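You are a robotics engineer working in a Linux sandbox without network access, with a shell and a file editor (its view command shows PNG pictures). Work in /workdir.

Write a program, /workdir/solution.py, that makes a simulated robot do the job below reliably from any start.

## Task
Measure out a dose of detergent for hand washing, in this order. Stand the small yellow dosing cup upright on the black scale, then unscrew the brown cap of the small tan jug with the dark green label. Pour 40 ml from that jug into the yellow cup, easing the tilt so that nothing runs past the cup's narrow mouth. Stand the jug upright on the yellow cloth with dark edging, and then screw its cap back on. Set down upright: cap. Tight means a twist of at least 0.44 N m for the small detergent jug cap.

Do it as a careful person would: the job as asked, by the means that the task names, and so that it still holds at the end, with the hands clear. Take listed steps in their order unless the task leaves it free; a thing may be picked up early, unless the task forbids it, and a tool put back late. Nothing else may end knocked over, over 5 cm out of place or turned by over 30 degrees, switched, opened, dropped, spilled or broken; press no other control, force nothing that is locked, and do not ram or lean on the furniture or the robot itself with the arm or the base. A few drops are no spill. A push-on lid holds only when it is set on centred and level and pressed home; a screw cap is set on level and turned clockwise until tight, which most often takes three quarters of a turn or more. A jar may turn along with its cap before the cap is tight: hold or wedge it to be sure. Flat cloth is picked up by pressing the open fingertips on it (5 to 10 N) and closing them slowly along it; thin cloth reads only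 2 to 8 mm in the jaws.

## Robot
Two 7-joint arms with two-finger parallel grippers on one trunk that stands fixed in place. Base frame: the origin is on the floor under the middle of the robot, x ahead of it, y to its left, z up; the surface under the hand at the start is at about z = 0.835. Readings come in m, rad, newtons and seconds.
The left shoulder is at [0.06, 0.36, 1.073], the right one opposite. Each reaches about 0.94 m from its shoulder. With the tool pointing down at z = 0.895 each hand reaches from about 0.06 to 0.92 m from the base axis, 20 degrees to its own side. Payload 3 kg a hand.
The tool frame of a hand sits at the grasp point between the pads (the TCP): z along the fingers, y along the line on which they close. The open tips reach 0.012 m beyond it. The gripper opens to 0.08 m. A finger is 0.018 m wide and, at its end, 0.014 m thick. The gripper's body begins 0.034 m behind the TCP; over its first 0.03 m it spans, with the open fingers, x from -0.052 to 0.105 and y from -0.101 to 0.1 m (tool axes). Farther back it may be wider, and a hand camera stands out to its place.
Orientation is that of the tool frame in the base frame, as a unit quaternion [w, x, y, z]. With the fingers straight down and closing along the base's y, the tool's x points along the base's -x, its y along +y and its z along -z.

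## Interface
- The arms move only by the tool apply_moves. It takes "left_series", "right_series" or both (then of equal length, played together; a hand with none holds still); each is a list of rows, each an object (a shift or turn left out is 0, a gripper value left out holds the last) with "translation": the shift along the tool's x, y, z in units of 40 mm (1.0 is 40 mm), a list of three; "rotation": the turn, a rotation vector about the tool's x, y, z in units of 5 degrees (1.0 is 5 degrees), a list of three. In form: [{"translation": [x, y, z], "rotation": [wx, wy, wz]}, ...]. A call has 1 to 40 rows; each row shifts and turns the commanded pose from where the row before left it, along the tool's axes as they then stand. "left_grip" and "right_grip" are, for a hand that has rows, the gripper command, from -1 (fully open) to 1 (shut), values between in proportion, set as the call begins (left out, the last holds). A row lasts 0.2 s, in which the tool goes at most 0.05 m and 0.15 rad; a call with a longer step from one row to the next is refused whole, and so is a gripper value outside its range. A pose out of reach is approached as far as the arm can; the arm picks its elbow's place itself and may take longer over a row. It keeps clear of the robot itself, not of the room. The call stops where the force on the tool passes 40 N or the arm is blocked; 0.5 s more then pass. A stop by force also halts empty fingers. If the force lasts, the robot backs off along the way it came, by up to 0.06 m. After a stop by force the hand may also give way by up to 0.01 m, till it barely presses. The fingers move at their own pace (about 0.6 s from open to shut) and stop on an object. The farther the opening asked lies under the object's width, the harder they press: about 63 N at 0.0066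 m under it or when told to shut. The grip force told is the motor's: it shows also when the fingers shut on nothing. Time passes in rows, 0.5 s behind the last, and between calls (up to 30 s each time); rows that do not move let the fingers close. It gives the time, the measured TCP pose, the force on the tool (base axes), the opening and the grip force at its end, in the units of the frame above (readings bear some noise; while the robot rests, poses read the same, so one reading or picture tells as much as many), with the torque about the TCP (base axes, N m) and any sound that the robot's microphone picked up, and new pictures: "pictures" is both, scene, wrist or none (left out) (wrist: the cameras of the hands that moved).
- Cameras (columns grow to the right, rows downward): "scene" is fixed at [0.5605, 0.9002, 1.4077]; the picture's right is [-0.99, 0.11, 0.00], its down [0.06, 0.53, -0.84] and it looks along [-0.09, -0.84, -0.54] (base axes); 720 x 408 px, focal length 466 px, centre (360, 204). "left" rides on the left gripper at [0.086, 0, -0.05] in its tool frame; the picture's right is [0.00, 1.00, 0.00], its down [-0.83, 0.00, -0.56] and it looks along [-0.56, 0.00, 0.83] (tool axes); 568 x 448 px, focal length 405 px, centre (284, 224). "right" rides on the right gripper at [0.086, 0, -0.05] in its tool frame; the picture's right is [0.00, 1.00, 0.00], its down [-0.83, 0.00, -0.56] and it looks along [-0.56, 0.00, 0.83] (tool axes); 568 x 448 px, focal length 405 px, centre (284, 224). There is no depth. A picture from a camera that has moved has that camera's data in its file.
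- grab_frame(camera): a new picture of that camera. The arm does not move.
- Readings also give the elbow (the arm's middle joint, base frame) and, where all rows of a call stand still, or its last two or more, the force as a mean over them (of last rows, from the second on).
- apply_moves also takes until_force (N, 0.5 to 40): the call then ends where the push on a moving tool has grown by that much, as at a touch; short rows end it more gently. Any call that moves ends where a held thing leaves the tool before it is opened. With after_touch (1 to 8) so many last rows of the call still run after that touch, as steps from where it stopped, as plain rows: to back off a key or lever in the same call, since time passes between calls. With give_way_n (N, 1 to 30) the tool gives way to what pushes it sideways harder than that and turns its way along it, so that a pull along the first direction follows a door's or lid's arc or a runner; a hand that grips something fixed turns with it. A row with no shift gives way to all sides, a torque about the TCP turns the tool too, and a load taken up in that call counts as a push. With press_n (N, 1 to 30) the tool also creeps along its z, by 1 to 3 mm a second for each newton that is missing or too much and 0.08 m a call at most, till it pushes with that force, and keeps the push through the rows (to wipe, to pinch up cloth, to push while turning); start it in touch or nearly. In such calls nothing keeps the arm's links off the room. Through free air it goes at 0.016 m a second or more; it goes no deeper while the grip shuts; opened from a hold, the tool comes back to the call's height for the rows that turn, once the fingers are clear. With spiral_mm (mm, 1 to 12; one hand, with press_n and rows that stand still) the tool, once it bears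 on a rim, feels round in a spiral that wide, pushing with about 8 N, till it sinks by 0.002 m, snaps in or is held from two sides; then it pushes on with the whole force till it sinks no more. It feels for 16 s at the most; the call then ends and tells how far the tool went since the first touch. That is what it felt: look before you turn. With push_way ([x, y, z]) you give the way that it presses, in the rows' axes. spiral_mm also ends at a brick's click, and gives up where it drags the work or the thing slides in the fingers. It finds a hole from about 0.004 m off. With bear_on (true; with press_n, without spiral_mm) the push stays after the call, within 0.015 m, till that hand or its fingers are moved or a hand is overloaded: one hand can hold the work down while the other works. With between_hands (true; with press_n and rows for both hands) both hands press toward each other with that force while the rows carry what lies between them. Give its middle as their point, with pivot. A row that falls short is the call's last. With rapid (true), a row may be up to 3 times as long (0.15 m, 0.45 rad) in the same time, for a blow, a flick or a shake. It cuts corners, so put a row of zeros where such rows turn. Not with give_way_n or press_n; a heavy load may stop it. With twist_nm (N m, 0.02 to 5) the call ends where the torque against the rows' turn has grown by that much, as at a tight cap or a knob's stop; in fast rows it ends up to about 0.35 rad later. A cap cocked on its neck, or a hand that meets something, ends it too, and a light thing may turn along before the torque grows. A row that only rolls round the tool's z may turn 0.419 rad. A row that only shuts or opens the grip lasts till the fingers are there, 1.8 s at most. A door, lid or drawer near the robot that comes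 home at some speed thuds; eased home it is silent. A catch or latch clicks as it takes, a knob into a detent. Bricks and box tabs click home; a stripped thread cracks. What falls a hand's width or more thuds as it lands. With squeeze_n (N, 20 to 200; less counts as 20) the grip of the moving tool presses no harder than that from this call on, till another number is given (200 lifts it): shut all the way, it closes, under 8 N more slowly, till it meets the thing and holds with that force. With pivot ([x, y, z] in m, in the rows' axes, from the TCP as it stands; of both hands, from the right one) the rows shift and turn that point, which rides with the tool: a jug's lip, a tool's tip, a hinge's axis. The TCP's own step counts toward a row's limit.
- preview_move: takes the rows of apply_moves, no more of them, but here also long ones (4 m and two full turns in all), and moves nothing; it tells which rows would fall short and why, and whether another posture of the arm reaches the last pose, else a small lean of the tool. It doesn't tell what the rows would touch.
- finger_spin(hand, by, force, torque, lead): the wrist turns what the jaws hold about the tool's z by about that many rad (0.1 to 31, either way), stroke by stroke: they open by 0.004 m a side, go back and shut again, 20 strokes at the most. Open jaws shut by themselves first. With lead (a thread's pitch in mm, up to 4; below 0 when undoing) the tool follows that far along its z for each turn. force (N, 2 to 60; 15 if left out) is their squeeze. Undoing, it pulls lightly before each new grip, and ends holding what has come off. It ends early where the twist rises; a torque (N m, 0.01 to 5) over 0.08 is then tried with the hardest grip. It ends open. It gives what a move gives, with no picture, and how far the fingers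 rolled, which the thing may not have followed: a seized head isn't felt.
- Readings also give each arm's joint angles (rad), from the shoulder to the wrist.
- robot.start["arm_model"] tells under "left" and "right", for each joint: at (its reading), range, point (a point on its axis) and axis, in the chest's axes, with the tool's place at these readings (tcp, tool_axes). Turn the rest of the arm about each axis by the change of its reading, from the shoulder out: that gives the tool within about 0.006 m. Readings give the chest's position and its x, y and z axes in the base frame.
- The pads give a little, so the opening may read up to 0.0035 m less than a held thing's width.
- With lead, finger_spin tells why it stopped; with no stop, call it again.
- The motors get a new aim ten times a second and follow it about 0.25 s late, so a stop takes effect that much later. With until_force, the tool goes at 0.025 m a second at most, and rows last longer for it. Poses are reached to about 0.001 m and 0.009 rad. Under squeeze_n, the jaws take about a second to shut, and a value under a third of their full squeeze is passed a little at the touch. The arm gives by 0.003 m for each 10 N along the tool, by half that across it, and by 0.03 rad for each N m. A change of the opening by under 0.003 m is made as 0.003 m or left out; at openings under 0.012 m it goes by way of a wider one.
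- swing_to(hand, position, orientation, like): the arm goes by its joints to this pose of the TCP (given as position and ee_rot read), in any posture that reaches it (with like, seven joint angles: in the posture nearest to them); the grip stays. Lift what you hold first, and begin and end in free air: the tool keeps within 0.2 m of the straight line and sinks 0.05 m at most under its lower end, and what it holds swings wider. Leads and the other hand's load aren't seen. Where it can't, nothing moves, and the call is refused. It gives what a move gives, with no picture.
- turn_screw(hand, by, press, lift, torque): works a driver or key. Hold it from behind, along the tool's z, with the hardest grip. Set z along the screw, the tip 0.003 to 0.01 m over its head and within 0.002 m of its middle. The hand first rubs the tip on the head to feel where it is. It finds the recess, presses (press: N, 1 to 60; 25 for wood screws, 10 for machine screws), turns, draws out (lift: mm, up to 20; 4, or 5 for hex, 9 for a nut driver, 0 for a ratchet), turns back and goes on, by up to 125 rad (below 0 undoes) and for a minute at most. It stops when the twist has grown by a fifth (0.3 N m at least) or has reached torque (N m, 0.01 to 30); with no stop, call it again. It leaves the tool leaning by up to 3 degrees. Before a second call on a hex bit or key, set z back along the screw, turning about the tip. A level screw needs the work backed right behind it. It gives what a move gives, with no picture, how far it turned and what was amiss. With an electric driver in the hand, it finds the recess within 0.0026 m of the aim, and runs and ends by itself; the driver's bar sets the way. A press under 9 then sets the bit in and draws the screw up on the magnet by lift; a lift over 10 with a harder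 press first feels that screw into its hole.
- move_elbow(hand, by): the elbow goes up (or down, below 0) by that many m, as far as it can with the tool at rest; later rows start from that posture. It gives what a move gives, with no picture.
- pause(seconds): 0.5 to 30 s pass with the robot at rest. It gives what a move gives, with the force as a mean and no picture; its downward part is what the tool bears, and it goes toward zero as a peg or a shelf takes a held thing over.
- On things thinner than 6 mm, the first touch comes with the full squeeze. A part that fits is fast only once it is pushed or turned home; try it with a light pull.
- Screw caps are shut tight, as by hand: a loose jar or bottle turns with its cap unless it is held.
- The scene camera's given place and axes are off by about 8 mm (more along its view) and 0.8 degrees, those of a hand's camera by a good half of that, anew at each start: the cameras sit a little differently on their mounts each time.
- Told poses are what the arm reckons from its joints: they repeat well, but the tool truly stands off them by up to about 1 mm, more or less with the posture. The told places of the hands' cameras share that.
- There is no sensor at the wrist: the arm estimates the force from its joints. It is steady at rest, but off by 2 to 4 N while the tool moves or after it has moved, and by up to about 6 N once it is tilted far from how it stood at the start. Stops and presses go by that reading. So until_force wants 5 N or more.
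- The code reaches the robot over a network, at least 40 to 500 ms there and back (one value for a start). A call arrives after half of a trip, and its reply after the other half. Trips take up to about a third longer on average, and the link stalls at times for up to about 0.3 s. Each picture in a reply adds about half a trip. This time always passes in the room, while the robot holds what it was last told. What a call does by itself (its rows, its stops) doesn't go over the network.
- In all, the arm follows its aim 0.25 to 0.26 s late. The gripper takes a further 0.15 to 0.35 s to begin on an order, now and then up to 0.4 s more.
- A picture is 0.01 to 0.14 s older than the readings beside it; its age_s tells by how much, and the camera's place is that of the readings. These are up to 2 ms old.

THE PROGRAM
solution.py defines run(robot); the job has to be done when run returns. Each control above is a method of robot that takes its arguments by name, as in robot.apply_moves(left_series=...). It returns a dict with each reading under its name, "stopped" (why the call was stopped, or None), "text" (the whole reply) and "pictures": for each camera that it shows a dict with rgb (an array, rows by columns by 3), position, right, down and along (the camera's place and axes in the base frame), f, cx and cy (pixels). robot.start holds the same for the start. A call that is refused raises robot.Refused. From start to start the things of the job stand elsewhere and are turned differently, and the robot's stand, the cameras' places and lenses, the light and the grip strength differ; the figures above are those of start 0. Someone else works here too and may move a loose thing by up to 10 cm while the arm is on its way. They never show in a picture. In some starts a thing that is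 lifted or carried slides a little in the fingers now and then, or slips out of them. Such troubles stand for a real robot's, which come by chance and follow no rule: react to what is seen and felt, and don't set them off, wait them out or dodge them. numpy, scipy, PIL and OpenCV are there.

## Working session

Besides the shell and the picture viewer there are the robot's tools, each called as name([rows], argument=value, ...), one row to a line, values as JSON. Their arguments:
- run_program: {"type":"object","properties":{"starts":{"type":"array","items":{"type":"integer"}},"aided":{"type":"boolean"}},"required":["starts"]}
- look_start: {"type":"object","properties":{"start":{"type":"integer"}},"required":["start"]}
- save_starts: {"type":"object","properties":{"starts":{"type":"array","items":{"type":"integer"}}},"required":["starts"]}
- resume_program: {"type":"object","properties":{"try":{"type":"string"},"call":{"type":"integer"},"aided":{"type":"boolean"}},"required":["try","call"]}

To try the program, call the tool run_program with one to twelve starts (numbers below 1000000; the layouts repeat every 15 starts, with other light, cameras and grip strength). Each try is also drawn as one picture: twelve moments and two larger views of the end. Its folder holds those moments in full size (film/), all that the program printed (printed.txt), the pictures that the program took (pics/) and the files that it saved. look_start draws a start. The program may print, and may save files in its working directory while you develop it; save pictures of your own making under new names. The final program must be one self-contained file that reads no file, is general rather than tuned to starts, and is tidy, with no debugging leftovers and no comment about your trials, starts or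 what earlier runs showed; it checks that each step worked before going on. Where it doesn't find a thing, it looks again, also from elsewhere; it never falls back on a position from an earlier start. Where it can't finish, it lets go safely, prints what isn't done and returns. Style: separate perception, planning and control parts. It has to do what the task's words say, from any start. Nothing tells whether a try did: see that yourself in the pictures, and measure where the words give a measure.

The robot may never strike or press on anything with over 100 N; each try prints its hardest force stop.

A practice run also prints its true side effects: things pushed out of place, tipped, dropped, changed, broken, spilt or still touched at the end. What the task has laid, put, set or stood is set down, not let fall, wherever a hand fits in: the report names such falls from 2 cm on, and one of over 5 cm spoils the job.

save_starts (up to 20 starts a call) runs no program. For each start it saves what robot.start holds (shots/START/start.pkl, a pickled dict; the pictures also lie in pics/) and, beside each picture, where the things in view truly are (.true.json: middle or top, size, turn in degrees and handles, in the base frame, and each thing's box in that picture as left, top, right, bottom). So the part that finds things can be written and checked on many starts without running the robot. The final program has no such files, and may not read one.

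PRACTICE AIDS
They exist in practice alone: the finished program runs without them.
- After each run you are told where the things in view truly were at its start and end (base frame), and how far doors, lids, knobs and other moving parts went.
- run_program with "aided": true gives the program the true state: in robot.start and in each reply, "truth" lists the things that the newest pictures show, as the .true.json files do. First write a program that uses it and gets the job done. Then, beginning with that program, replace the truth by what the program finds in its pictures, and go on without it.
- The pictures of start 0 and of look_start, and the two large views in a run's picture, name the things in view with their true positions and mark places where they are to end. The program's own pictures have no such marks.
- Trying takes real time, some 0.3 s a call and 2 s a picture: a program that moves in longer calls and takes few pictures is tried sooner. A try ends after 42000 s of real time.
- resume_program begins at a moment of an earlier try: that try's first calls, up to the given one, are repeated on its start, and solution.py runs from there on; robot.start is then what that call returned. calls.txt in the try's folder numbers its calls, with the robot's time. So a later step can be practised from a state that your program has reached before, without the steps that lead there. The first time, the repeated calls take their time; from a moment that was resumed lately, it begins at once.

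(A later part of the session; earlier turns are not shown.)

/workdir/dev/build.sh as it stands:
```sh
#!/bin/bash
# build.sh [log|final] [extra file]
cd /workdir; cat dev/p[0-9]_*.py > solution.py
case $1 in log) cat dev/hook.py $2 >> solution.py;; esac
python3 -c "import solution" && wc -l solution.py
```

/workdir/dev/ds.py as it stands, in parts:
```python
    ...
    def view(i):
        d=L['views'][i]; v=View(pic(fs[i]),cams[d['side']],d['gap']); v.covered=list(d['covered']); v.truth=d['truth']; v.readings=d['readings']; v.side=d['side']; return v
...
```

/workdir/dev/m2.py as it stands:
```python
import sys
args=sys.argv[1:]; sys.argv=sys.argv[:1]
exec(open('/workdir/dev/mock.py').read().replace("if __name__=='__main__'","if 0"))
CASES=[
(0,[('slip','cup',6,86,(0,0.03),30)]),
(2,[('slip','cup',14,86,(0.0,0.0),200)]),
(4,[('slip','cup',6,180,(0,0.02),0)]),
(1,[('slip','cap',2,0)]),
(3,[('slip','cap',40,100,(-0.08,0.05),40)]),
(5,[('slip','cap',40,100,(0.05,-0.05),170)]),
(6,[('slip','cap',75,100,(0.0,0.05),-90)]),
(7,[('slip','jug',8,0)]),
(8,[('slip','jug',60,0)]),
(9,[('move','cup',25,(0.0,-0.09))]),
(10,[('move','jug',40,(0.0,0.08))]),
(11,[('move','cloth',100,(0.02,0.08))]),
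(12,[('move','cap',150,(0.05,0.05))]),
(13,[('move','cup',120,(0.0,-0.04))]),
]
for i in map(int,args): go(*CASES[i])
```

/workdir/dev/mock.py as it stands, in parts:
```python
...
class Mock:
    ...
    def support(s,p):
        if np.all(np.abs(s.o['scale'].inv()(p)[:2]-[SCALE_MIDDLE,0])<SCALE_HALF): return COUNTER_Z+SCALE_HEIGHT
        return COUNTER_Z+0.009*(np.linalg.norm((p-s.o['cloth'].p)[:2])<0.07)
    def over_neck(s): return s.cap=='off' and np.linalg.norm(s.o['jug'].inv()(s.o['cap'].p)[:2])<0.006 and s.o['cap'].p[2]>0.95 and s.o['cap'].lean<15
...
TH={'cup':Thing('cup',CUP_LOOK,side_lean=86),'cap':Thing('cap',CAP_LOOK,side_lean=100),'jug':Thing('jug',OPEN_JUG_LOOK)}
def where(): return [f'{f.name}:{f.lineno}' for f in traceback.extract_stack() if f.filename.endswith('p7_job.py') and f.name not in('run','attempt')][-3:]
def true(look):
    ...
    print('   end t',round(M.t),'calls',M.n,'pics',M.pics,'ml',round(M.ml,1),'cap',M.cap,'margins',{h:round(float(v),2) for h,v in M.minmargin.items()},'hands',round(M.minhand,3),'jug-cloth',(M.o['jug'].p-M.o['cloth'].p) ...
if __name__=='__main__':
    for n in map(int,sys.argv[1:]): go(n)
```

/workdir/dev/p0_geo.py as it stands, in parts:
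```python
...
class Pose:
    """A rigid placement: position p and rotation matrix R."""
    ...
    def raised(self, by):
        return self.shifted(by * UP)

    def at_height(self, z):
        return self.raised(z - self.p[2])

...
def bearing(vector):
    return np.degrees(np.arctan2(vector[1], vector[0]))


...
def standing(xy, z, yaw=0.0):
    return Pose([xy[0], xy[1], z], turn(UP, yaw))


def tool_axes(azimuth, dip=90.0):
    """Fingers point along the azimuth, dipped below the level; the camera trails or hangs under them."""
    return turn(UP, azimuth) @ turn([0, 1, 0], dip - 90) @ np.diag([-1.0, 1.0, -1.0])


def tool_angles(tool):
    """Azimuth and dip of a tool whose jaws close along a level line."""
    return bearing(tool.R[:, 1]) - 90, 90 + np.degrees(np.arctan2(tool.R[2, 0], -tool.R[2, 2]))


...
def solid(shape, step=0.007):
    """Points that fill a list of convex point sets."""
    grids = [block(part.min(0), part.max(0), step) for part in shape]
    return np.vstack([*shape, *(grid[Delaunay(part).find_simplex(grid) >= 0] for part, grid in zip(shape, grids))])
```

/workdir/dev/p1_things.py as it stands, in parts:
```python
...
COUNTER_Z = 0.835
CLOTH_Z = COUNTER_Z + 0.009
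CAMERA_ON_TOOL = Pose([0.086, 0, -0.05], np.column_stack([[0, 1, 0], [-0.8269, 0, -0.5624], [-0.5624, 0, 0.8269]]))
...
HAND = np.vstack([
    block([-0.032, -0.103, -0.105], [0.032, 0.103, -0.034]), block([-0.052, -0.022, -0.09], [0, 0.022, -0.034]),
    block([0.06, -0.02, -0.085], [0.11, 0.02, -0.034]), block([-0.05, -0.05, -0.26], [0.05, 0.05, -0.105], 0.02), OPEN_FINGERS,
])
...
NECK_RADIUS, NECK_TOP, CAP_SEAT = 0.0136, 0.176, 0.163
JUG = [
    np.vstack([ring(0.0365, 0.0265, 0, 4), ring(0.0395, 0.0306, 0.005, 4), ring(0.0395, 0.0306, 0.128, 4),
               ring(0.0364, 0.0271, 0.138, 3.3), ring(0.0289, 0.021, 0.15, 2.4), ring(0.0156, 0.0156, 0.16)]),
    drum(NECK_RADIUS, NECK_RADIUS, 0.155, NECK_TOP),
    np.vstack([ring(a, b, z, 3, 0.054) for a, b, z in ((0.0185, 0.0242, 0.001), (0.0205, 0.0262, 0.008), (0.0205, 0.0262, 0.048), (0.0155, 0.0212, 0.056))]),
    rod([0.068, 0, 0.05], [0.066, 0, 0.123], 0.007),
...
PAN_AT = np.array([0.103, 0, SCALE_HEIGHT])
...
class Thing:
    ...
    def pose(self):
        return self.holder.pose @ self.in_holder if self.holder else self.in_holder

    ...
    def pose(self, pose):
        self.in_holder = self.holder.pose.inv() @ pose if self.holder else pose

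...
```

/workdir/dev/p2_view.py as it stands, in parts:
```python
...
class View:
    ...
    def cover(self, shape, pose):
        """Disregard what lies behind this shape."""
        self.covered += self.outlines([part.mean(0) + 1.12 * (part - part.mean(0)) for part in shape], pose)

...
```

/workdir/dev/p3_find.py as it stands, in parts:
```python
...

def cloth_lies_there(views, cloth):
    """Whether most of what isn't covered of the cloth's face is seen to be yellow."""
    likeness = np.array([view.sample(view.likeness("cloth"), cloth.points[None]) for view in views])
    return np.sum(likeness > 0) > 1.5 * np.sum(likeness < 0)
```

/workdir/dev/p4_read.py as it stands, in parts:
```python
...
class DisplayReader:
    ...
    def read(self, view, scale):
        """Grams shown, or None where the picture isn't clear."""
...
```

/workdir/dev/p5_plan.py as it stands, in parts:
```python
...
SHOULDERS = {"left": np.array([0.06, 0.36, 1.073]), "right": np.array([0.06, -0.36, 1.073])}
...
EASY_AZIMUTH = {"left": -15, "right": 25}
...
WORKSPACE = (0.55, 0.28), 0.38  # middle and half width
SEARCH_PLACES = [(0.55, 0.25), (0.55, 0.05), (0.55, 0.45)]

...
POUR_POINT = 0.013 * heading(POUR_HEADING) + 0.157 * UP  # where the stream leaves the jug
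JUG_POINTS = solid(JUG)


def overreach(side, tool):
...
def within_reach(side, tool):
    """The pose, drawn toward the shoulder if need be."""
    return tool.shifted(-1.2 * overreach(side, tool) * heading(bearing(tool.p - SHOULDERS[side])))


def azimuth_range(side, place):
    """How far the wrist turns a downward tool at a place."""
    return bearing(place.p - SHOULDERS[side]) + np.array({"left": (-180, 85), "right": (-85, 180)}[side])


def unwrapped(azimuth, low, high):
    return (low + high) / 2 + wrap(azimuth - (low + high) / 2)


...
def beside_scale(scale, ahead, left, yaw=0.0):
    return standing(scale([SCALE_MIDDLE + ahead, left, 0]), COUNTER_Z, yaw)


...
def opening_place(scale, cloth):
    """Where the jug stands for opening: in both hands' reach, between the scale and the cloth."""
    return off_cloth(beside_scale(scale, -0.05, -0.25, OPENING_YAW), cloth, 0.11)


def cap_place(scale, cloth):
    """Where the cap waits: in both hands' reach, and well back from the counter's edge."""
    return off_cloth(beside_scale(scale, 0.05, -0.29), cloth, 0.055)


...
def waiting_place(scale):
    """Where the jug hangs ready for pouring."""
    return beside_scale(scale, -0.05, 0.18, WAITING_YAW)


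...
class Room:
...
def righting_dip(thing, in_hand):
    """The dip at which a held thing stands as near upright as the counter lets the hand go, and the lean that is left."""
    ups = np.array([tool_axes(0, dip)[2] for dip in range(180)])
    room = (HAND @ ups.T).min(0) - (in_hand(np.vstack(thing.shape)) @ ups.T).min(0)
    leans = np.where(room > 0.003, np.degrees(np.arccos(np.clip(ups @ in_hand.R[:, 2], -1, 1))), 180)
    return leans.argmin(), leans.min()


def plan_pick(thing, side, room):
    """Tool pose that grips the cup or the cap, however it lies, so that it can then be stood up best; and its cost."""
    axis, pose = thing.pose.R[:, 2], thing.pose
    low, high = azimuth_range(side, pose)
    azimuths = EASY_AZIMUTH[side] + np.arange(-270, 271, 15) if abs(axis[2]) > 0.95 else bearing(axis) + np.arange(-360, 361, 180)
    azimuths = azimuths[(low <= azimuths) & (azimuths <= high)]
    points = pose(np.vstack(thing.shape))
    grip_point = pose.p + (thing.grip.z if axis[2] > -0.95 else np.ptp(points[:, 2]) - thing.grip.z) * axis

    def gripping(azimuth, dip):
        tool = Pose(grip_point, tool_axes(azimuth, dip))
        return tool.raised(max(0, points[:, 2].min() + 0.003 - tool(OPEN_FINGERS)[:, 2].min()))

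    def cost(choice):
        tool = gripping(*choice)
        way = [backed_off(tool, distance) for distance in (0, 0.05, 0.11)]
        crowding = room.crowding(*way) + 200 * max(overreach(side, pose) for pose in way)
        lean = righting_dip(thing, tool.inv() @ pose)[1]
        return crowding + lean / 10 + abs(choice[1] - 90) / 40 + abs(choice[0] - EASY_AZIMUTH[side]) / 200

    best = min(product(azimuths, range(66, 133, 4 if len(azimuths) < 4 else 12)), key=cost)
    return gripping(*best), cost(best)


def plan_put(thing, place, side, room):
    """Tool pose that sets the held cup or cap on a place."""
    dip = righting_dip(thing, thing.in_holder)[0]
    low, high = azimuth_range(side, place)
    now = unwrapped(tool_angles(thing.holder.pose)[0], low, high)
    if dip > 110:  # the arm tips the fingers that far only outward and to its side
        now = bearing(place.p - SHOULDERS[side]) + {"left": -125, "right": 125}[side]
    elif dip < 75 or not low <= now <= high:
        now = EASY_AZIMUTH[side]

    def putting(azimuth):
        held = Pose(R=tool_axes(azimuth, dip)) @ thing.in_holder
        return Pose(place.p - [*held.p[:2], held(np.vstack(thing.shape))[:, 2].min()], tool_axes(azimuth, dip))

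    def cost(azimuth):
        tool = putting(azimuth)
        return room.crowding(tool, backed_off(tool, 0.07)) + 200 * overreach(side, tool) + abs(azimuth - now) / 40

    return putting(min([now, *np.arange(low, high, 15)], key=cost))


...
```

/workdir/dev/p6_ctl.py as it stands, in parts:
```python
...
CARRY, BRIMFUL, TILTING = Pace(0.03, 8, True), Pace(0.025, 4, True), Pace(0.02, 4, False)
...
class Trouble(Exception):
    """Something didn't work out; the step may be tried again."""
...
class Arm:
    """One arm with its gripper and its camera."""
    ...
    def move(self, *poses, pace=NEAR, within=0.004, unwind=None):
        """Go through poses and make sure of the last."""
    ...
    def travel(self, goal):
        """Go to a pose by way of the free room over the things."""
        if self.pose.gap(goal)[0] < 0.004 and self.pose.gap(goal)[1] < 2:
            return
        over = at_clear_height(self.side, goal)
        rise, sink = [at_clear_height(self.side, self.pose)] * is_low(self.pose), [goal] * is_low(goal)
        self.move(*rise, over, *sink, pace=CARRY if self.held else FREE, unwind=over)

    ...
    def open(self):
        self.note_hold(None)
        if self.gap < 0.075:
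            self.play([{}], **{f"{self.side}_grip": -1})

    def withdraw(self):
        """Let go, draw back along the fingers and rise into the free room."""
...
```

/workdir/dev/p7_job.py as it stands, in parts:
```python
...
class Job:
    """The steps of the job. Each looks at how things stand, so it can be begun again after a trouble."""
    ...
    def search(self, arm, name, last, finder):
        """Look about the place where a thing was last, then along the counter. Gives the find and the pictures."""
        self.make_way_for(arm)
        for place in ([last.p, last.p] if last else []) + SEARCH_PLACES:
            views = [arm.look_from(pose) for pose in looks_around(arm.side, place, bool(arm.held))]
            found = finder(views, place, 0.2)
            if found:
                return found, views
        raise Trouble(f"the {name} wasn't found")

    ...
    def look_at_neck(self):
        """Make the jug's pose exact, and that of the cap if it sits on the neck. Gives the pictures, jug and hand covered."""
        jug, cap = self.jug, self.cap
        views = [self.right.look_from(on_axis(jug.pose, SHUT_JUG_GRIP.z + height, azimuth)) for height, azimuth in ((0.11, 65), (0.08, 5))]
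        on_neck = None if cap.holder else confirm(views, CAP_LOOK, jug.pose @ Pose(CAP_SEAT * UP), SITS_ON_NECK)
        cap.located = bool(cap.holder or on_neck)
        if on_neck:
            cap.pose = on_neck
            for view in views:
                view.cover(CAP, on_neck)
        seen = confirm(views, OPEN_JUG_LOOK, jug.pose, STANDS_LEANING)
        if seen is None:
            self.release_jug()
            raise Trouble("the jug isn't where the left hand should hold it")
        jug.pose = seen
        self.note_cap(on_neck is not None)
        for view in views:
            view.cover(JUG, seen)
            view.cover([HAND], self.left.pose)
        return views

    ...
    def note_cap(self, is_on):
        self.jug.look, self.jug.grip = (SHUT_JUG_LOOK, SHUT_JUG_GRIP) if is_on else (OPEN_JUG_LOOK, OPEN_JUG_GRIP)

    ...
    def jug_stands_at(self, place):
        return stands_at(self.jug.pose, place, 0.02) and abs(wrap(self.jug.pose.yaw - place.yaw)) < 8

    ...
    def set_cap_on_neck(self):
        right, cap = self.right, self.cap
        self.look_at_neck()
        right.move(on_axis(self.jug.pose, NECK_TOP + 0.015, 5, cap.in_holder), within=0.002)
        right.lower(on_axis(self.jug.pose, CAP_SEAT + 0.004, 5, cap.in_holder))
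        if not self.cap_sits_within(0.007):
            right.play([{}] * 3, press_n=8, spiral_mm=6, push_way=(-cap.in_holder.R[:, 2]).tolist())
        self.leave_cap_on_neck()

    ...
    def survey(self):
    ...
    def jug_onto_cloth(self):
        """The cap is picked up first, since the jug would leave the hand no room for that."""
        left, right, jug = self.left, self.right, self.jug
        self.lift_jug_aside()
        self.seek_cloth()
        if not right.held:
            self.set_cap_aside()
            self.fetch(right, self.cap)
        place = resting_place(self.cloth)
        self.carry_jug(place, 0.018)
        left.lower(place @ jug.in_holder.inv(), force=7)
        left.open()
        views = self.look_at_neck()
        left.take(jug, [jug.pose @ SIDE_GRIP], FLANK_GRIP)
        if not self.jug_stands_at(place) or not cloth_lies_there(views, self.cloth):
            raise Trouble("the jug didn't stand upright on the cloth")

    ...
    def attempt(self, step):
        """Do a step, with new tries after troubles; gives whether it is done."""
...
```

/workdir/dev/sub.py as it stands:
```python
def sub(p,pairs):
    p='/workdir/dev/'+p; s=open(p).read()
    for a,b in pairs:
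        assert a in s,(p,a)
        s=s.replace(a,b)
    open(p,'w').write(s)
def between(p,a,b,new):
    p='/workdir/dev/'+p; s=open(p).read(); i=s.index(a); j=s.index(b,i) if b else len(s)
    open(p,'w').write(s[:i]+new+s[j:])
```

```bash
cd /workdir/dev; python3 - <<'E'
from sub import *
sub('p1_things.py',[("CLOTH_Z = COUNTER_Z + 0.009","CLOTH_Z = COUNTER_Z + 0.012")])
between('p3_find.py','\n\ndef cloth_lies_there',None,'')
sub('p7_job.py',[('''        for view in views:
            view.cover(JUG, seen)
            view.cover([HAND], self.left.pose)
        return views
''',''),(" Gives the pictures, jug and hand covered.",""),
("        views = self.look_at_neck()\n","        self.look_at_neck()\n"),
("if not self.jug_stands_at(place) or not cloth_lies_there(views, self.cloth):","if not self.jug_stands_at(place):"),
])
sub('mock.py',[("COUNTER_Z+0.009*","COUNTER_Z+0.012*")])
E
tail -5 p3_find.py
cat > x2.py <<'E'


# ---- dev harness: lays the cap (and the cup) on the side once, to exercise the recovery
_sd=Job.set_down; _done=set()
def _sdh(self,arm,place):
    th=arm.held; k=int(abs(arm.robot.start['right_position'][0]*1e4)+abs(arm.robot.start['left_position'][1]*1e4))
    rng=np.random.default_rng(k+(th is self.cap)+SEED)
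    if th.name in _done or th.name not in WHICH: return _sd(self,arm,place)
    _done.add(th.name)
    if th is self.cap: p=beside_scale(self.scale.pose,rng.uniform(-.03,.05),rng.uniform(-.30,-.18)); az=rng.uniform(-10,100)
    else: p=Pose(th.pose.p); az=tool_angles(arm.pose)[0]
    if th is self.cup:
        arm.move(arm.pose.raised(0.06),pace=CARRY); T=Pose(arm.pose.p,tool_axes(az,50)); arm.move(T.at_height(COUNTER_Z+0.085),pace=CARRY)
    else:
        arm.travel(within_reach(arm.side,Pose(p.p+[0,0,0.12],tool_axes(az,80)))); arm.move(Pose(arm.pose.p,tool_axes(az,40)).at_height(COUNTER_Z+0.075),pace=CARRY)
    arm.open(); th.located=False; print('  laid',th.name,th.pose.p.round(3))
    raise Trouble('harness')
Job.set_down=_sdh
_pp=plan_pick
def plan_pick(thing,side,room):
    r=_pp(thing,side,room)
    if thing.pose.lean>20: print('  pick',thing.name,side,thing.pose.p.round(3),thing.pose.R[:,2].round(2),np.round(tool_angles(r[0])),round(r[1],1))
    return r
_put=plan_put
def plan_put(thing,place,side,room):
    r=_put(thing,place,side,room); l=(r@thing.in_holder).lean
    if l>2 or abs(tool_angles(r)[1]-90)>10: print('  put',thing.name,side,np.round(tool_angles(r)),'lean',round(l))
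    return r
WHICH=('cap','cup'); SEED=0
E
cat >> m2.py <<'E'
E
sed -i "s/^(12,.*/(12,[('slip','cap',75,100,(0.03,0.14),60)]),/; s/^\]$/(8,[]),(3,[('slip','cap',105,100,(-0.14,0.14),150)]),(14,[('slip','cap',105,100,(0.0,-0.2),20)]),\n]/" m2.py
(python3 m2.py 14 12 1 2 4 > /tmp/m2a.txt 2>&1 &  python3 m2.py 15 16 5 8 13 > /tmp/m2b.txt 2>&1; wait); cat /tmp/m2a.txt /tmp/m2b.txt | cut -c1-210 | head -70
```

```text
    for face in sorted((labels == k for k in range(1, count)), key=np.sum, reverse=True):
        edging = ~yellow & (cv2.dilate(face.astype(np.uint8), np.ones((5, 5))) > 0)
        if face.sum() * step**2 > 0.005 and black[edging].mean() > 0.35:
            return Cloth(grid[face])
    return None
== start 8 []
   end t 387 calls 156 pics 106 ml 39.2 cap tight margins {'left': 0.35, 'right': 0.24} hands 0.024 jug-cloth [-0.015 -0.001  0.012] cup [-0.  0.  0.] 0
== start 12 [('slip', 'cap', 75, 100, (0.03, 0.14), 60)]
   EVENT slip cap [0.6  0.28 0.86] 100 ['set_cap_aside:377', 'stand:151', 'set_down:133']
Trouble: the cap slipped out of the right hand
   MOCK dropped cap 0.001 lean 34 ['set_cap_aside:377', 'stand:151', 'set_down:140']
   end t 448 calls 181 pics 115 ml 39.2 cap tight margins {'left': 0.32, 'right': 0.45} hands 0.024 jug-cloth [-0.015 -0.001  0.012] cup [0. 0. 0.] 0
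== start 2 [('slip', 'cup', 14, 86, (0.0, 0.0), 200)]
   EVENT slip cup [0.52 0.51 0.88] 86 ['cup_onto_scale:362', 'stand:151', 'set_down:133']
Trouble: the cup slipped out of the left hand
   end t 422 calls 168 pics 111 ml 39.2 cap tight margins {'left': 0.2, 'right': 0.46} hands 0.024 jug-cloth [-0.015 -0.001  0.012] cup [0. 0. 0.] 0
== start 4 [('slip', 'cup', 6, 180, (0, 0.02), 0)]
   EVENT slip cup [0.52 0.37 0.91] 180 ['cup_onto_scale:362', 'stand:151', 'set_down:133']
Trouble: the cup slipped out of the left hand
   MOCK hand hits cup 0.002 ['recover:450']
   MOCK dropped cup 0.001 lean 96 ['cup_onto_scale:362', 'stand:151', 'set_down:140']
   end t 453 calls 181 pics 116 ml 39.2 cap tight margins {'left': 0.1, 'right': 0.44} hands 0.024 jug-cloth [-0.015 -0.001  0.012] cup [0. 0. 0.] 0
== start 3 [('slip', 'cap', 40, 100, (-0.08, 0.05), 40)]
   EVENT slip cap [0.51 0.01 0.86] 100 ['unscrew:370', 'take_cap_off:318']
Trouble: the cap slipped out of the right hand
   MOCK dropped cap 0.001 lean 38 ['set_cap_aside:377', 'stand:151', 'set_down:140']
Trouble: the cap wouldn't stay upright in its place
Trouble: the cap wouldn't stay upright in its place
Trouble: the cap wouldn't stay upright in its place
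Trouble: the cap wouldn't stay upright in its place
Trouble: the cap wouldn't stay upright in its place
Not done: set the cap down upright; pour 40 ml; stand the jug on the cloth; screw the cap back on; check the result.
   end t 1059 calls 353 pics 146 ml 0 cap off margins {'left': 0.54, 'right': 0.45} hands 0.024 jug-cloth [-0.071  0.6    0.   ] cup [-0.  0.  0.] 0
== start 3 [('slip', 'cap', 105, 100, (-0.14, 0.14), 150)]
   EVENT slip cap [0.49 0.18 0.86] 100 ['jug_onto_cloth:406', 'carry_jug:204']
Trouble: the cap slipped out of the right hand
   MOCK dropped cap 0.001 lean 12 ['set_cap_aside:377', 'stand:151', 'set_down:140']
   end t 452 calls 182 pics 119 ml 39.2 cap tight margins {'left': 0.54, 'right': 0.24} hands 0.024 jug-cloth [-0.015 -0.001  0.012] cup [-0.  0.  0.] 0
== start 14 [('slip', 'cap', 105, 100, (0.0, -0.2), 20)]
   EVENT slip cap [ 0.54 -0.08  0.86] 100 ['jug_onto_cloth:406', 'carry_jug:204']
Trouble: the cap slipped out of the right hand
   MOCK dropped cap 0.001 lean 46 ['set_cap_aside:377', 'stand:151', 'set_down:140']
Trouble: the cap wouldn't stay upright in its place
Trouble: the cap wouldn't stay upright in its place
Trouble: the cap wouldn't stay upright in its place
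Trouble: the cap wouldn't stay upright in its place
Not done: stand the jug on the cloth; screw the cap back on; check the result.
   end t 1098 calls 389 pics 213 ml 39.2 cap off margins {'left': 0.47, 'right': 0.28} hands 0.024 jug-cloth [-0.071  0.6    0.   ] cup [0. 0. 0.] 0
== start 5 [('slip', 'cap', 40, 100, (0.05, -0.05), 170)]
   EVENT slip cap [ 0.63 -0.07  0.86] 100 ['unscrew:370', 'take_cap_off:318']
Trouble: the cap slipped out of the right hand
   MOCK dropped cap 0.001 lean 26 ['set_cap_aside:377', 'stand:151', 'set_down:140']
   end t 413 calls 167 pics 113 ml 39.2 cap tight margins {'left': 0.44, 'right': 0.45} hands 0.024 jug-cloth [-0.015 -0.001  0.012] cup [0. 0. 0.] 0
== start 8 [('slip', 'jug', 60, 0)]
   EVENT slip jug [0.51 0.55 0.84] 0 ['set_cap_aside:376', 'lift_jug_aside:212', 'carry_jug:206']
Trouble: the jug slipped out of the left hand
   MOCK jug hits scale ['set_cap_aside:376', 'lift_jug_aside:209', 'hold_jug:193']
   MOCK jug hits scale ['set_cap_aside:376', 'lift_jug_aside:212', 'carry_jug:206']
   end t 420 calls 168 pics 110 ml 39.2 cap tight margins {'left': 0.35, 'right': 0.24} hands 0.024 jug-cloth [-0.015 -0.001  0.012] cup [-0.  0.  0.] 0
== start 13 [('move', 'cup', 120, (0.0, -0.04))]
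   EVENT move cup [0.55 0.36 0.85] ['jug_onto_cloth:404', 'fetch:125']
   end t 410 calls 168 pics 111 ml 39.2 cap tight margins {'left': 0.23, 'right': 0.43} hands 0.024 jug-cloth [-0.015 -0.001  0.012] cup [0. 0. 0.] 0
```

```bash
cd /workdir/dev; python3 - <<'E'
from sub import *
sub('p5_plan.py',[
("        return crowding + lean / 10 + abs(choice[1] - 90) / 40","        second_go = lean / 10 if lean <= RIGHTS_ITSELF else 5\n        return crowding + second_go + abs(choice[1] - 90) / 40"),
("JUG_POINTS = solid(JUG)\n","JUG_POINTS = solid(JUG)\nRIGHTS_ITSELF = 22  # the lean from which cup and cap safely rock onto their feet\n"),
])
between('p5_plan.py','def plan_put','    def putting(azimuth)','''def plan_put(thing, place, side, room):
    """Tool pose that stands the held cup or cap on a place. If the grip doesn't allow that, it is laid there for a better one."""
    dip, lean = righting_dip(thing, thing.in_holder)
    wanted, held_dip = tool_angles(thing.holder.pose)
    outward = bearing(place.p - SHOULDERS[side])
    if lean > RIGHTS_ITSELF and thing.pose.lean < 135:
        wanted, dip = wanted + outward - bearing(-thing.pose.R[:, 2]), held_dip
    elif dip > 110:  # the arm tips the fingers that far only outward and to its side
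        wanted = outward + {"left": -125, "right": 125}[side]
    elif dip < 75:
        wanted = EASY_AZIMUTH[side]
    low, high = azimuth_range(side, place)
    wanted = np.clip(unwrapped(wanted, low, high), low, high)

''')
sub('p5_plan.py',[("abs(azimuth - now) / 40","abs(azimuth - wanted) / 40"),("min([now, *np.arange","min([wanted, *np.arange")])
E
cat > m3.py <<'E'
# lying cap / cup at many places and headings: only the step that stands it up
import sys
args=sys.argv[1:]; sys.argv=sys.argv[:1]
exec(open('/workdir/dev/mock.py').read().replace("if __name__=='__main__'","if 0"))
rng=np.random.default_rng(int(args[1]))
for i in range(int(args[2])):
    n=int(rng.integers(15)); M=Mock(n); J=Job(M); J.survey(); sc=M.o['scale']
    if args[0]=='cap':
        M.o['cup']=Pose(sc(PAN_AT)); J.cup.pose=M.o['cup']; M.o['jug']=waiting_place(sc); J.jug.pose=M.o['jug']; M.cap='off'; J.note_cap(False)
        M.o['cap']=J.cap.pose=cap_place(sc,J.cloth); th=J.cap; step=J.set_cap_aside
        p=beside_scale(sc,rng.uniform(-.11,.1),rng.uniform(-.48,-.12))
    else:
        th=J.cup; step=J.cup_onto_scale; M.o['jug']=J.jug.pose=opening_place(sc,J.cloth); M.o['cap']=M.o['jug'].raised(CAP_SEAT); p=beside_scale(sc,rng.uniform(-.09,.07),rng.choice([-.14,-.03,0.03,.14]))
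    yaw=rng.uniform(-180,180); M.o[th.name]=standing(p.p,M.support(p.p),yaw)@th.rests[1 if rng.random()<.85 else 2]; th.located=False
    print(n,(p.p-beside_scale(sc,0,0).p)[:2].round(2),round(yaw),round(M.o[th.name].lean),end=' ')
    picks=[]; _f=J.fetch; J.fetch=lambda a,t:(_f(a,t),picks.append((a.side,*[int(x) for x in tool_angles(a.pose)])))
    ok=J.attempt(step); print(ok,picks,{h:round(float(v),2) for h,v in M.minmargin.items()})
E
(python3 m3.py cap 1 16 > /tmp/m2a.txt 2>&1 &  python3 m3.py cup 2 12 > /tmp/m2b.txt 2>&1; wait); cat /tmp/m2a.txt /tmp/m2b.txt | sed "s/\['[a-z_]*:[0-9]*', /[/" | cut -c1-200 | head -80
```

```text
7 [ 0.09 -0.43] 162 100    MOCK dropped cap 0.001 lean 12 ['stand:151', 'set_down:140']
True [('right', -18, 65)] {'left': 0.54, 'right': 0.67}
7 [-0.02 -0.18] -33 100    MOCK dropped cap 0.001 lean 19 ['stand:151', 'set_down:140']
True [('right', -212, 73)] {'left': 0.54, 'right': 0.67}
1 [ 0.05 -0.29] -61 100    MOCK dropped cap 0.0 lean 100 ['stand:151', 'set_down:140']
True [('right', -241, 90), ('right', 47, 66)] {'left': 0.54, 'right': 0.68}
0 [-0.05 -0.32] -132 100    MOCK dropped cap 0.001 lean 12 ['stand:151', 'set_down:140']
True [('right', 48, 65)] {'left': 0.54, 'right': 0.58}
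13 [-0.05 -0.21] -79 100    MOCK dropped cap 0.001 lean 12 ['stand:151', 'set_down:140']
True [('right', -259, 66)] {'left': 0.54, 'right': 0.67}
3 [ 0.1  -0.13] 81 100    MOCK dropped cap 0.0 lean 100 ['stand:151', 'set_down:140']
True [('left', -99, 106), ('right', -19, 65)] {'left': 0.54, 'right': 0.67}
13 [-0.08 -0.13] 6 100    MOCK hand in scale ['stand:150', 'fetch:125']
   MOCK hand in scale ['stand:151', 'set_down:135']
   MOCK dropped cap 0.0 lean 100 ['stand:151', 'set_down:140']
True [('right', 5, 77), ('right', -237, 90), ('right', 42, 66)] {'left': 0.54, 'right': 0.6}
4 [ 0.02 -0.2 ] 41 180    MOCK dropped cap 0.001 lean 124 ['stand:151', 'set_down:140']
True [('right', 25, 90), ('right', -7, 90), ('right', 47, 65)] {'left': 0.54, 'right': 0.61}
6 [ 0.   -0.31] -158 100    MOCK dropped cap 0.001 lean 12 ['stand:151', 'set_down:140']
True [('right', 22, 65)] {'left': 0.54, 'right': 0.67}
0 [ 0.07 -0.27] -86 100    MOCK dropped cap 0.001 lean 12 ['stand:151', 'set_down:140']
True [('right', -266, 66)] {'left': 0.54, 'right': 0.69}
8 [-0.   -0.21] -127 100    MOCK dropped cap 0.001 lean 12 ['stand:151', 'set_down:140']
True [('right', 53, 66)] {'left': 0.54, 'right': 0.67}
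7 [ 0.03 -0.2 ] -111 100    MOCK dropped cap 0.001 lean 12 ['stand:151', 'set_down:140']
True [('right', 68, 66)] {'left': 0.54, 'right': 0.67}
5 [-0.09 -0.17] 130 180    MOCK dropped cap 0.001 lean 124 ['stand:151', 'set_down:140']
True [('right', 25, 90), ('right', -9, 90), ('right', 45, 66)] {'left': 0.54, 'right': 0.62}
2 [-0.01 -0.38] -177 100    MOCK dropped cap 0.001 lean 12 ['stand:151', 'set_down:140']
True [('right', 2, 65)] {'left': 0.54, 'right': 0.56}
3 [ 0.07 -0.38] -103 100    MOCK dropped cap 0.001 lean 19 ['stand:151', 'set_down:140']
True [('right', 77, 74)] {'left': 0.54, 'right': 0.67}
10 [ 0.06 -0.13] -126 100    MOCK dropped cap 0.001 lean 15 ['stand:151', 'set_down:140']
True [('left', 54, 70)] {'left': 0.5, 'right': 0.68}
12 [-0.04 -0.03] 113 86 True [('left', -66, 78)] {'left': 0.15, 'right': 0.67}
5 [0.03 0.03] -112 86    MOCK short left 0.171 [0.55 0.45 0.91] [-155.  163.] [-1.8 -1.6  1.9  2.8 -0.  -0.6 -1.4] ['stand:151', 'set_down:135']
Trouble: the left hand stopped 103 mm and 26 degrees short. 
Trouble: the left hand stopped 103 mm and 26 degrees short. 
Trouble: the left hand stopped 103 mm and 26 degrees short. 
Trouble: the left hand stopped 103 mm and 26 degrees short. 
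Trouble: the left hand stopped 103 mm and 26 degrees short. 
False [('left', 67, 77)] {'left': 0.0, 'right': 0.67}
8 [ 0.02 -0.03] 22 86 True [('left', -157, 77)] {'left': 0.14, 'right': 0.67}
11 [ 0.02 -0.03] -28 86    MOCK dropped cup 0.0 lean 86 ['stand:151', 'set_down:140']
   MOCK short left 0.171 [0.55 0.45 0.91] [-155.  163.] [-1.8 -1.6  1.9  2.8 -0.  -0.6 -1.4] ['stand:151', 'set_down:135']
Trouble: the left hand stopped 103 mm and 26 degrees short. 
Trouble: the left hand stopped 103 mm and 26 degrees short. 
Trouble: the left hand stopped 103 mm and 26 degrees short. 
Trouble: the left hand stopped 103 mm and 26 degrees short. 
Trouble: the left hand stopped 103 mm and 26 degrees short. 
False [('left', -27, 90), ('left', 10, 78)] {'left': 0.0, 'right': 0.67}
14 [0.02 0.14] -39 86 Trouble: the cup wasn't found
Trouble: the cup wasn't found
Trouble: the cup wasn't found
Trouble: the cup wasn't found
Trouble: the cup wasn't found
False [] {'left': 0.54, 'right': 0.68}
4 [-0.01 -0.03] 141 86    MOCK short left 0.023 [0.5  0.45 1.13] [-153.  163.] [-1.3 -0.9  1.   3.  -0.4 -0.6 -2.2] ['stand:151', 'set_down:135']
Trouble: the left hand stopped 114 mm and 29 degrees short. 
Trouble: the left hand stopped 110 mm and 28 degrees short. 
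Trouble: the left hand stopped 110 mm and 28 degrees short. 
Trouble: the left hand stopped 110 mm and 28 degrees short. 
Trouble: the left hand stopped 110 mm and 28 degrees short. 
False [('left', -39, 78)] {'left': 0.0, 'right': 0.68}
14 [ 0.06 -0.03] -10 86    MOCK dropped cup 0.0 lean 86 ['stand:151', 'set_down:140']
   MOCK short left 0.167 [0.55 0.5  0.91] [-149.  163.] [-1.9 -1.6  1.9  2.8 -0.  -0.6 -1.4] ['stand:151', 'set_down:135']
Trouble: the left hand stopped 100 mm and 26 degrees short. 
Trouble: the left hand stopped 100 mm and 26 degrees short. 
Trouble: the left hand stopped 100 mm and 26 degrees short. 
Trouble: the left hand stopped 100 mm and 26 degrees short. 
Trouble: the left hand stopped 100 mm and 26 degrees short. 
False [('left', -10, 90), ('left', 16, 78)] {'left': 0.0, 'right': 0.68}
10 [-0.07 -0.14] -107 180    MOCK dropped cup 0.001 lean 103 ['stand:151', 'set_down:140']
True [('left', -44, 78), ('left', -133, 78)] {'left': 0.14, 'right': 0.68}
7 [0.05 0.03] 52 86 True [('left', -128, 78)] {'left': 0.15, 'right': 0.67}
8 [0.   0.03] 130 86 True [('left', -49, 78)] {'left': 0.14, 'right': 0.67}
7 [0.01 0.14] 119 86    MOCK short left 0.06 [0.55 0.45 1.1 ] [-155.  163.] [-1.5 -0.9  1.3  2.8 -0.3 -0.6 -2.1] ['stand:151', 'set_down:135']
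Trouble: the left hand stopped 115 mm and 28 degrees short. 
Trouble: the left hand stopped 103 mm and 26 degrees short. 
Trouble: the left hand stopped 103 mm and 26 degrees short. 
```

```bash
cd /workdir/dev; cat > k3.py <<'E'
import sys
sys.argv=sys.argv[:1]
exec(open('/workdir/dev/mock.py').read().replace("if __name__=='__main__'","if 0"))
Mock.collide=lambda s,h:None; Mock.say=lambda s,*a:None
for h,places in(('left',[(.5,.45),(.6,.45),(.55,.5),(.55,.4),(.58,.16)]),('right',[(.53,.16),(.63,.16),(.58,.21)])):
  print(h,'      ',' '.join('%5d'%r for r in range(-180,91,15)))
  for xy in places:
    out=[]
    for rel in range(-180,91,15):
        M=Mock(0); a=Arm(M,h); b=bearing(np.r_[xy,0]-SHOULDERS[h]); sg=1 if h=='left' else -1
        a.travel(Pose([xy[0]-.05,xy[1],1.12],tool_axes(b,70))); M.minmargin[h]=9
        try: a.travel(Pose([*xy,0.9],tool_axes(b+sg*rel,163))); a.withdraw(); out.append('%5.2f'%M.minmargin[h])
        except Trouble: out.append('    -')
    print(xy,' '.join(out))
E
python3 k3.py
```

```text
left         -180  -165  -150  -135  -120  -105   -90   -75   -60   -45   -30   -15     0    15    30    45    60    75    90
(0.5, 0.45)     -     -  0.11  0.23  0.31  0.35  0.36  0.38  0.40  0.42  0.44  0.46  0.46  0.46  0.44  0.42  0.41  0.39  0.37
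(0.6, 0.45)     -     -  0.39  0.51  0.59  0.61  0.63  0.64  0.67  0.49  0.11  0.21  0.12  0.27  0.12  0.50  0.67  0.65  0.63
(0.55, 0.5)     -     -  0.28  0.40  0.48  0.51  0.52  0.54  0.56  0.58  0.48  0.16  0.27  0.16  0.49  0.58  0.57  0.55  0.53
(0.55, 0.4)     -     -  0.23  0.35  0.43  0.46  0.47  0.49  0.51  0.52  0.55  0.00  0.30  0.42  0.55  0.53  0.51  0.49  0.48
(0.58, 0.16)     -     -  0.42  0.54  0.63  0.65  0.66  0.68  0.71  0.32  0.29  0.00     -  0.00  0.27  0.34  0.71  0.68  0.67
right         -180  -165  -150  -135  -120  -105   -90   -75   -60   -45   -30   -15     0    15    30    45    60    75    90
(0.53, 0.16)     -  0.18  0.61  0.99  1.00  0.88  0.67  0.00     -     -     -     -     -     -     -     -     -  0.00  0.70
(0.63, 0.16)     -  0.24  0.72  0.90  0.79  0.64  0.17     -     -     -     -     -     -     -     -     -     -     -  0.18
(0.58, 0.21)     -  0.24  0.72  0.90  0.79  0.64  0.17     -     -     -     -     -     -     -     -     -     -     -  0.18
```

```bash
cd /workdir/dev; python3 - <<'E'
from sub import *
between('p5_plan.py','    outward = bearing(place.p - SHOULDERS[side])\n    if lean > RIGHTS','    def putting(azimuth)','''    outward, (low, high) = bearing(place.p - SHOULDERS[side]), azimuth_range(side, place)
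    if lean > RIGHTS_ITSELF and thing.pose.lean < 135:
        wanted, dip = wanted + outward - bearing(-thing.pose.R[:, 2]), held_dip
    elif dip < 75:
        wanted = EASY_AZIMUTH[side]
    azimuths = [np.clip(unwrapped(wanted, low, high), low, high), *np.arange(low, high, 15)]
    if dip > 115:  # the arm tips the fingers that far only to its sides
        azimuths = outward + {"left": 1, "right": -1}[side] * np.array([-120, -105, -135, 80])

''')
sub('p5_plan.py',[("abs(azimuth - wanted) / 40","abs(azimuth - azimuths[0]) / 100"),("min([wanted, *np.arange(low, high, 15)], key=cost)","min(azimuths, key=cost)"),
("range(66, 133, 4 if","range(66, 115, 4 if"),
("SEARCH_PLACES = [(0.55, 0.25), (0.55, 0.05), (0.55, 0.45)]",'SEARCH_PLACES = {"left": [(0.55, 0.25), (0.55, 0.45), (0.55, 0.7), (0.55, 0.0)], "right": [(0.55, 0.25), (0.55, 0.05), (0.55, -0.15), (0.55, 0.45)]}')])
sub('p7_job.py',[("+ SEARCH_PLACES:","+ SEARCH_PLACES[arm.side]:")])
E
(python3 m3.py cap 3 14 > /tmp/m2a.txt 2>&1 &  python3 m3.py cup 2 16 > /tmp/m2b.txt 2>&1; wait); cat /tmp/m2a.txt /tmp/m2b.txt | sed "s/\['[a-z_]*:[0-9]*', /[/; s/ *MOCK dropped c.. 0.00. lean [0-9]* .*//" | cut -c1-200 | uniq | head -80
```

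```text
12 [-0.06 -0.19] 30 100    MOCK dropped cap 0.0 lean 100 ['stand:151', 'set_down:140']
True [('right', 29, 90), ('right', 44, 66)] {'left': 0.54, 'right': 0.62}
1 [-0.02 -0.31] -122 100
True [('right', 57, 66)] {'left': 0.54, 'right': 0.65}
0 [-0.03 -0.29] -25 100
True [('right', -204, 66)] {'left': 0.54, 'right': 0.69}
1 [ 0.04 -0.14] -78 100
True [('right', -257, 74)] {'left': 0.54, 'right': 0.67}
9 [-0.05 -0.48] 170 100
True [('right', -9, 65)] {'left': 0.54, 'right': 0.41}
10 [-0.04 -0.16] 31 100    MOCK dropped cap 0.0 lean 100 ['stand:151', 'set_down:140']
True [('right', 30, 74), ('right', 22, 81), ('right', -232, 86), ('right', 47, 65)] {'left': 0.54, 'right': 0.6}
2 [-0.1  -0.23] -45 100
True [('right', -225, 66)] {'left': 0.54, 'right': 0.67}
11 [ 0.03 -0.14] -105 100
True [('right', 74, 65)] {'left': 0.54, 'right': 0.67}
3 [ 0.05 -0.22] -101 100
True [('right', 78, 74)] {'left': 0.54, 'right': 0.67}
4 [ 0.03 -0.23] 115 100    MOCK dropped cap 0.0 lean 100 ['stand:151', 'set_down:140']
True [('right', -244, 90), ('right', 47, 65)] {'left': 0.54, 'right': 0.6}
14 [ 0.07 -0.44] 126 100    MOCK dropped cap 0.0 lean 100 ['stand:151', 'set_down:140']
True [('right', -234, 90), ('right', 47, 65)] {'left': 0.54, 'right': 0.6}
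11 [-0.01 -0.43] 71 100    MOCK dropped cap 0.0 lean 100 ['stand:151', 'set_down:140']
True [('right', 71, 90), ('right', 44, 66)] {'left': 0.54, 'right': 0.62}
9 [-0.05 -0.28] -36 100
True [('right', -216, 65)] {'left': 0.54, 'right': 0.68}
13 [-0.07 -0.42] 89 100    MOCK dropped cap 0.0 lean 100 ['stand:151', 'set_down:140']
True [('right', 88, 90), ('right', 42, 66)] {'left': 0.54, 'right': 0.6}
12 [-0.04 -0.03] 113 86 True [('left', -66, 78)] {'left': 0.39, 'right': 0.67}
5 [0.03 0.03] -112 86 True [('left', 67, 77)] {'left': 0.54, 'right': 0.67}
8 [ 0.02 -0.03] 22 86 True [('left', -157, 77)] {'left': 0.54, 'right': 0.67}
11 [ 0.02 -0.03] -28 86    MOCK dropped cup 0.0 lean 86 ['stand:151', 'set_down:140']
True [('left', -27, 90), ('left', 10, 78)] {'left': 0.32, 'right': 0.67}
14 [0.02 0.14] -39 86    MOCK dropped cup 0.0 lean 86 ['stand:151', 'set_down:140']
True [('left', -39, 65), ('left', 16, 78)] {'left': 0.35, 'right': 0.68}
4 [-0.01 -0.03] 141 86 True [('left', -39, 78)] {'left': 0.25, 'right': 0.68}
14 [ 0.06 -0.03] -10 86    MOCK dropped cup 0.0 lean 86 ['stand:151', 'set_down:140']
True [('left', -10, 90), ('left', 16, 78)] {'left': 0.35, 'right': 0.68}
10 [-0.07 -0.14] -107 180
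True [('left', -44, 78), ('left', -263, 78)] {'left': 0.21, 'right': 0.68}
7 [0.05 0.03] 52 86 True [('left', -128, 78)] {'left': 0.54, 'right': 0.67}
8 [0.   0.03] 130 86 True [('left', -49, 78)] {'left': 0.54, 'right': 0.67}
7 [0.01 0.14] 119 86 True [('left', -61, 78)] {'left': 0.54, 'right': 0.67}
1 [-0.04  0.03] 8 86    MOCK dropped cup 0.0 lean 86 ['stand:151', 'set_down:140']
True [('left', 8, 90), ('left', 11, 78)] {'left': 0.17, 'right': 0.68}
3 [-0.08 -0.14] 73 86 True [('left', -107, 78)] {'left': 0.49, 'right': 0.67}
4 [0.04 0.14] -41 180
True [('left', -15, 90), ('left', -268, 78)] {'left': 0.47, 'right': 0.68}
11 [0.03 0.03] -33 86    MOCK dropped cup 0.0 lean 86 ['stand:151', 'set_down:140']
True [('left', -33, 90), ('left', 10, 77)] {'left': 0.32, 'right': 0.67}
14 [-0.06 -0.14] 37 86    MOCK hand hits cap 0.003 ['fetch:124', 'close_in:74']
   MOCK hand hits jug 0.002 ['fetch:124', 'close_in:74']
   MOCK hand hits jug 0.001 ['stand:150', 'fetch:125']
   MOCK hand hits jug 0.001 ['stand:151', 'set_down:135']
   MOCK hand hits cap 0.002 ['stand:151', 'set_down:135']
   MOCK dropped cup 0.0 lean 86 ['stand:151', 'set_down:140']
True [('left', 37, 66), ('left', 16, 78)] {'left': 0.11, 'right': 0.68}
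```

```bash
cd /workdir/dev; ./build.sh log dev/x2.py
```

```text
1775 solution.py
```

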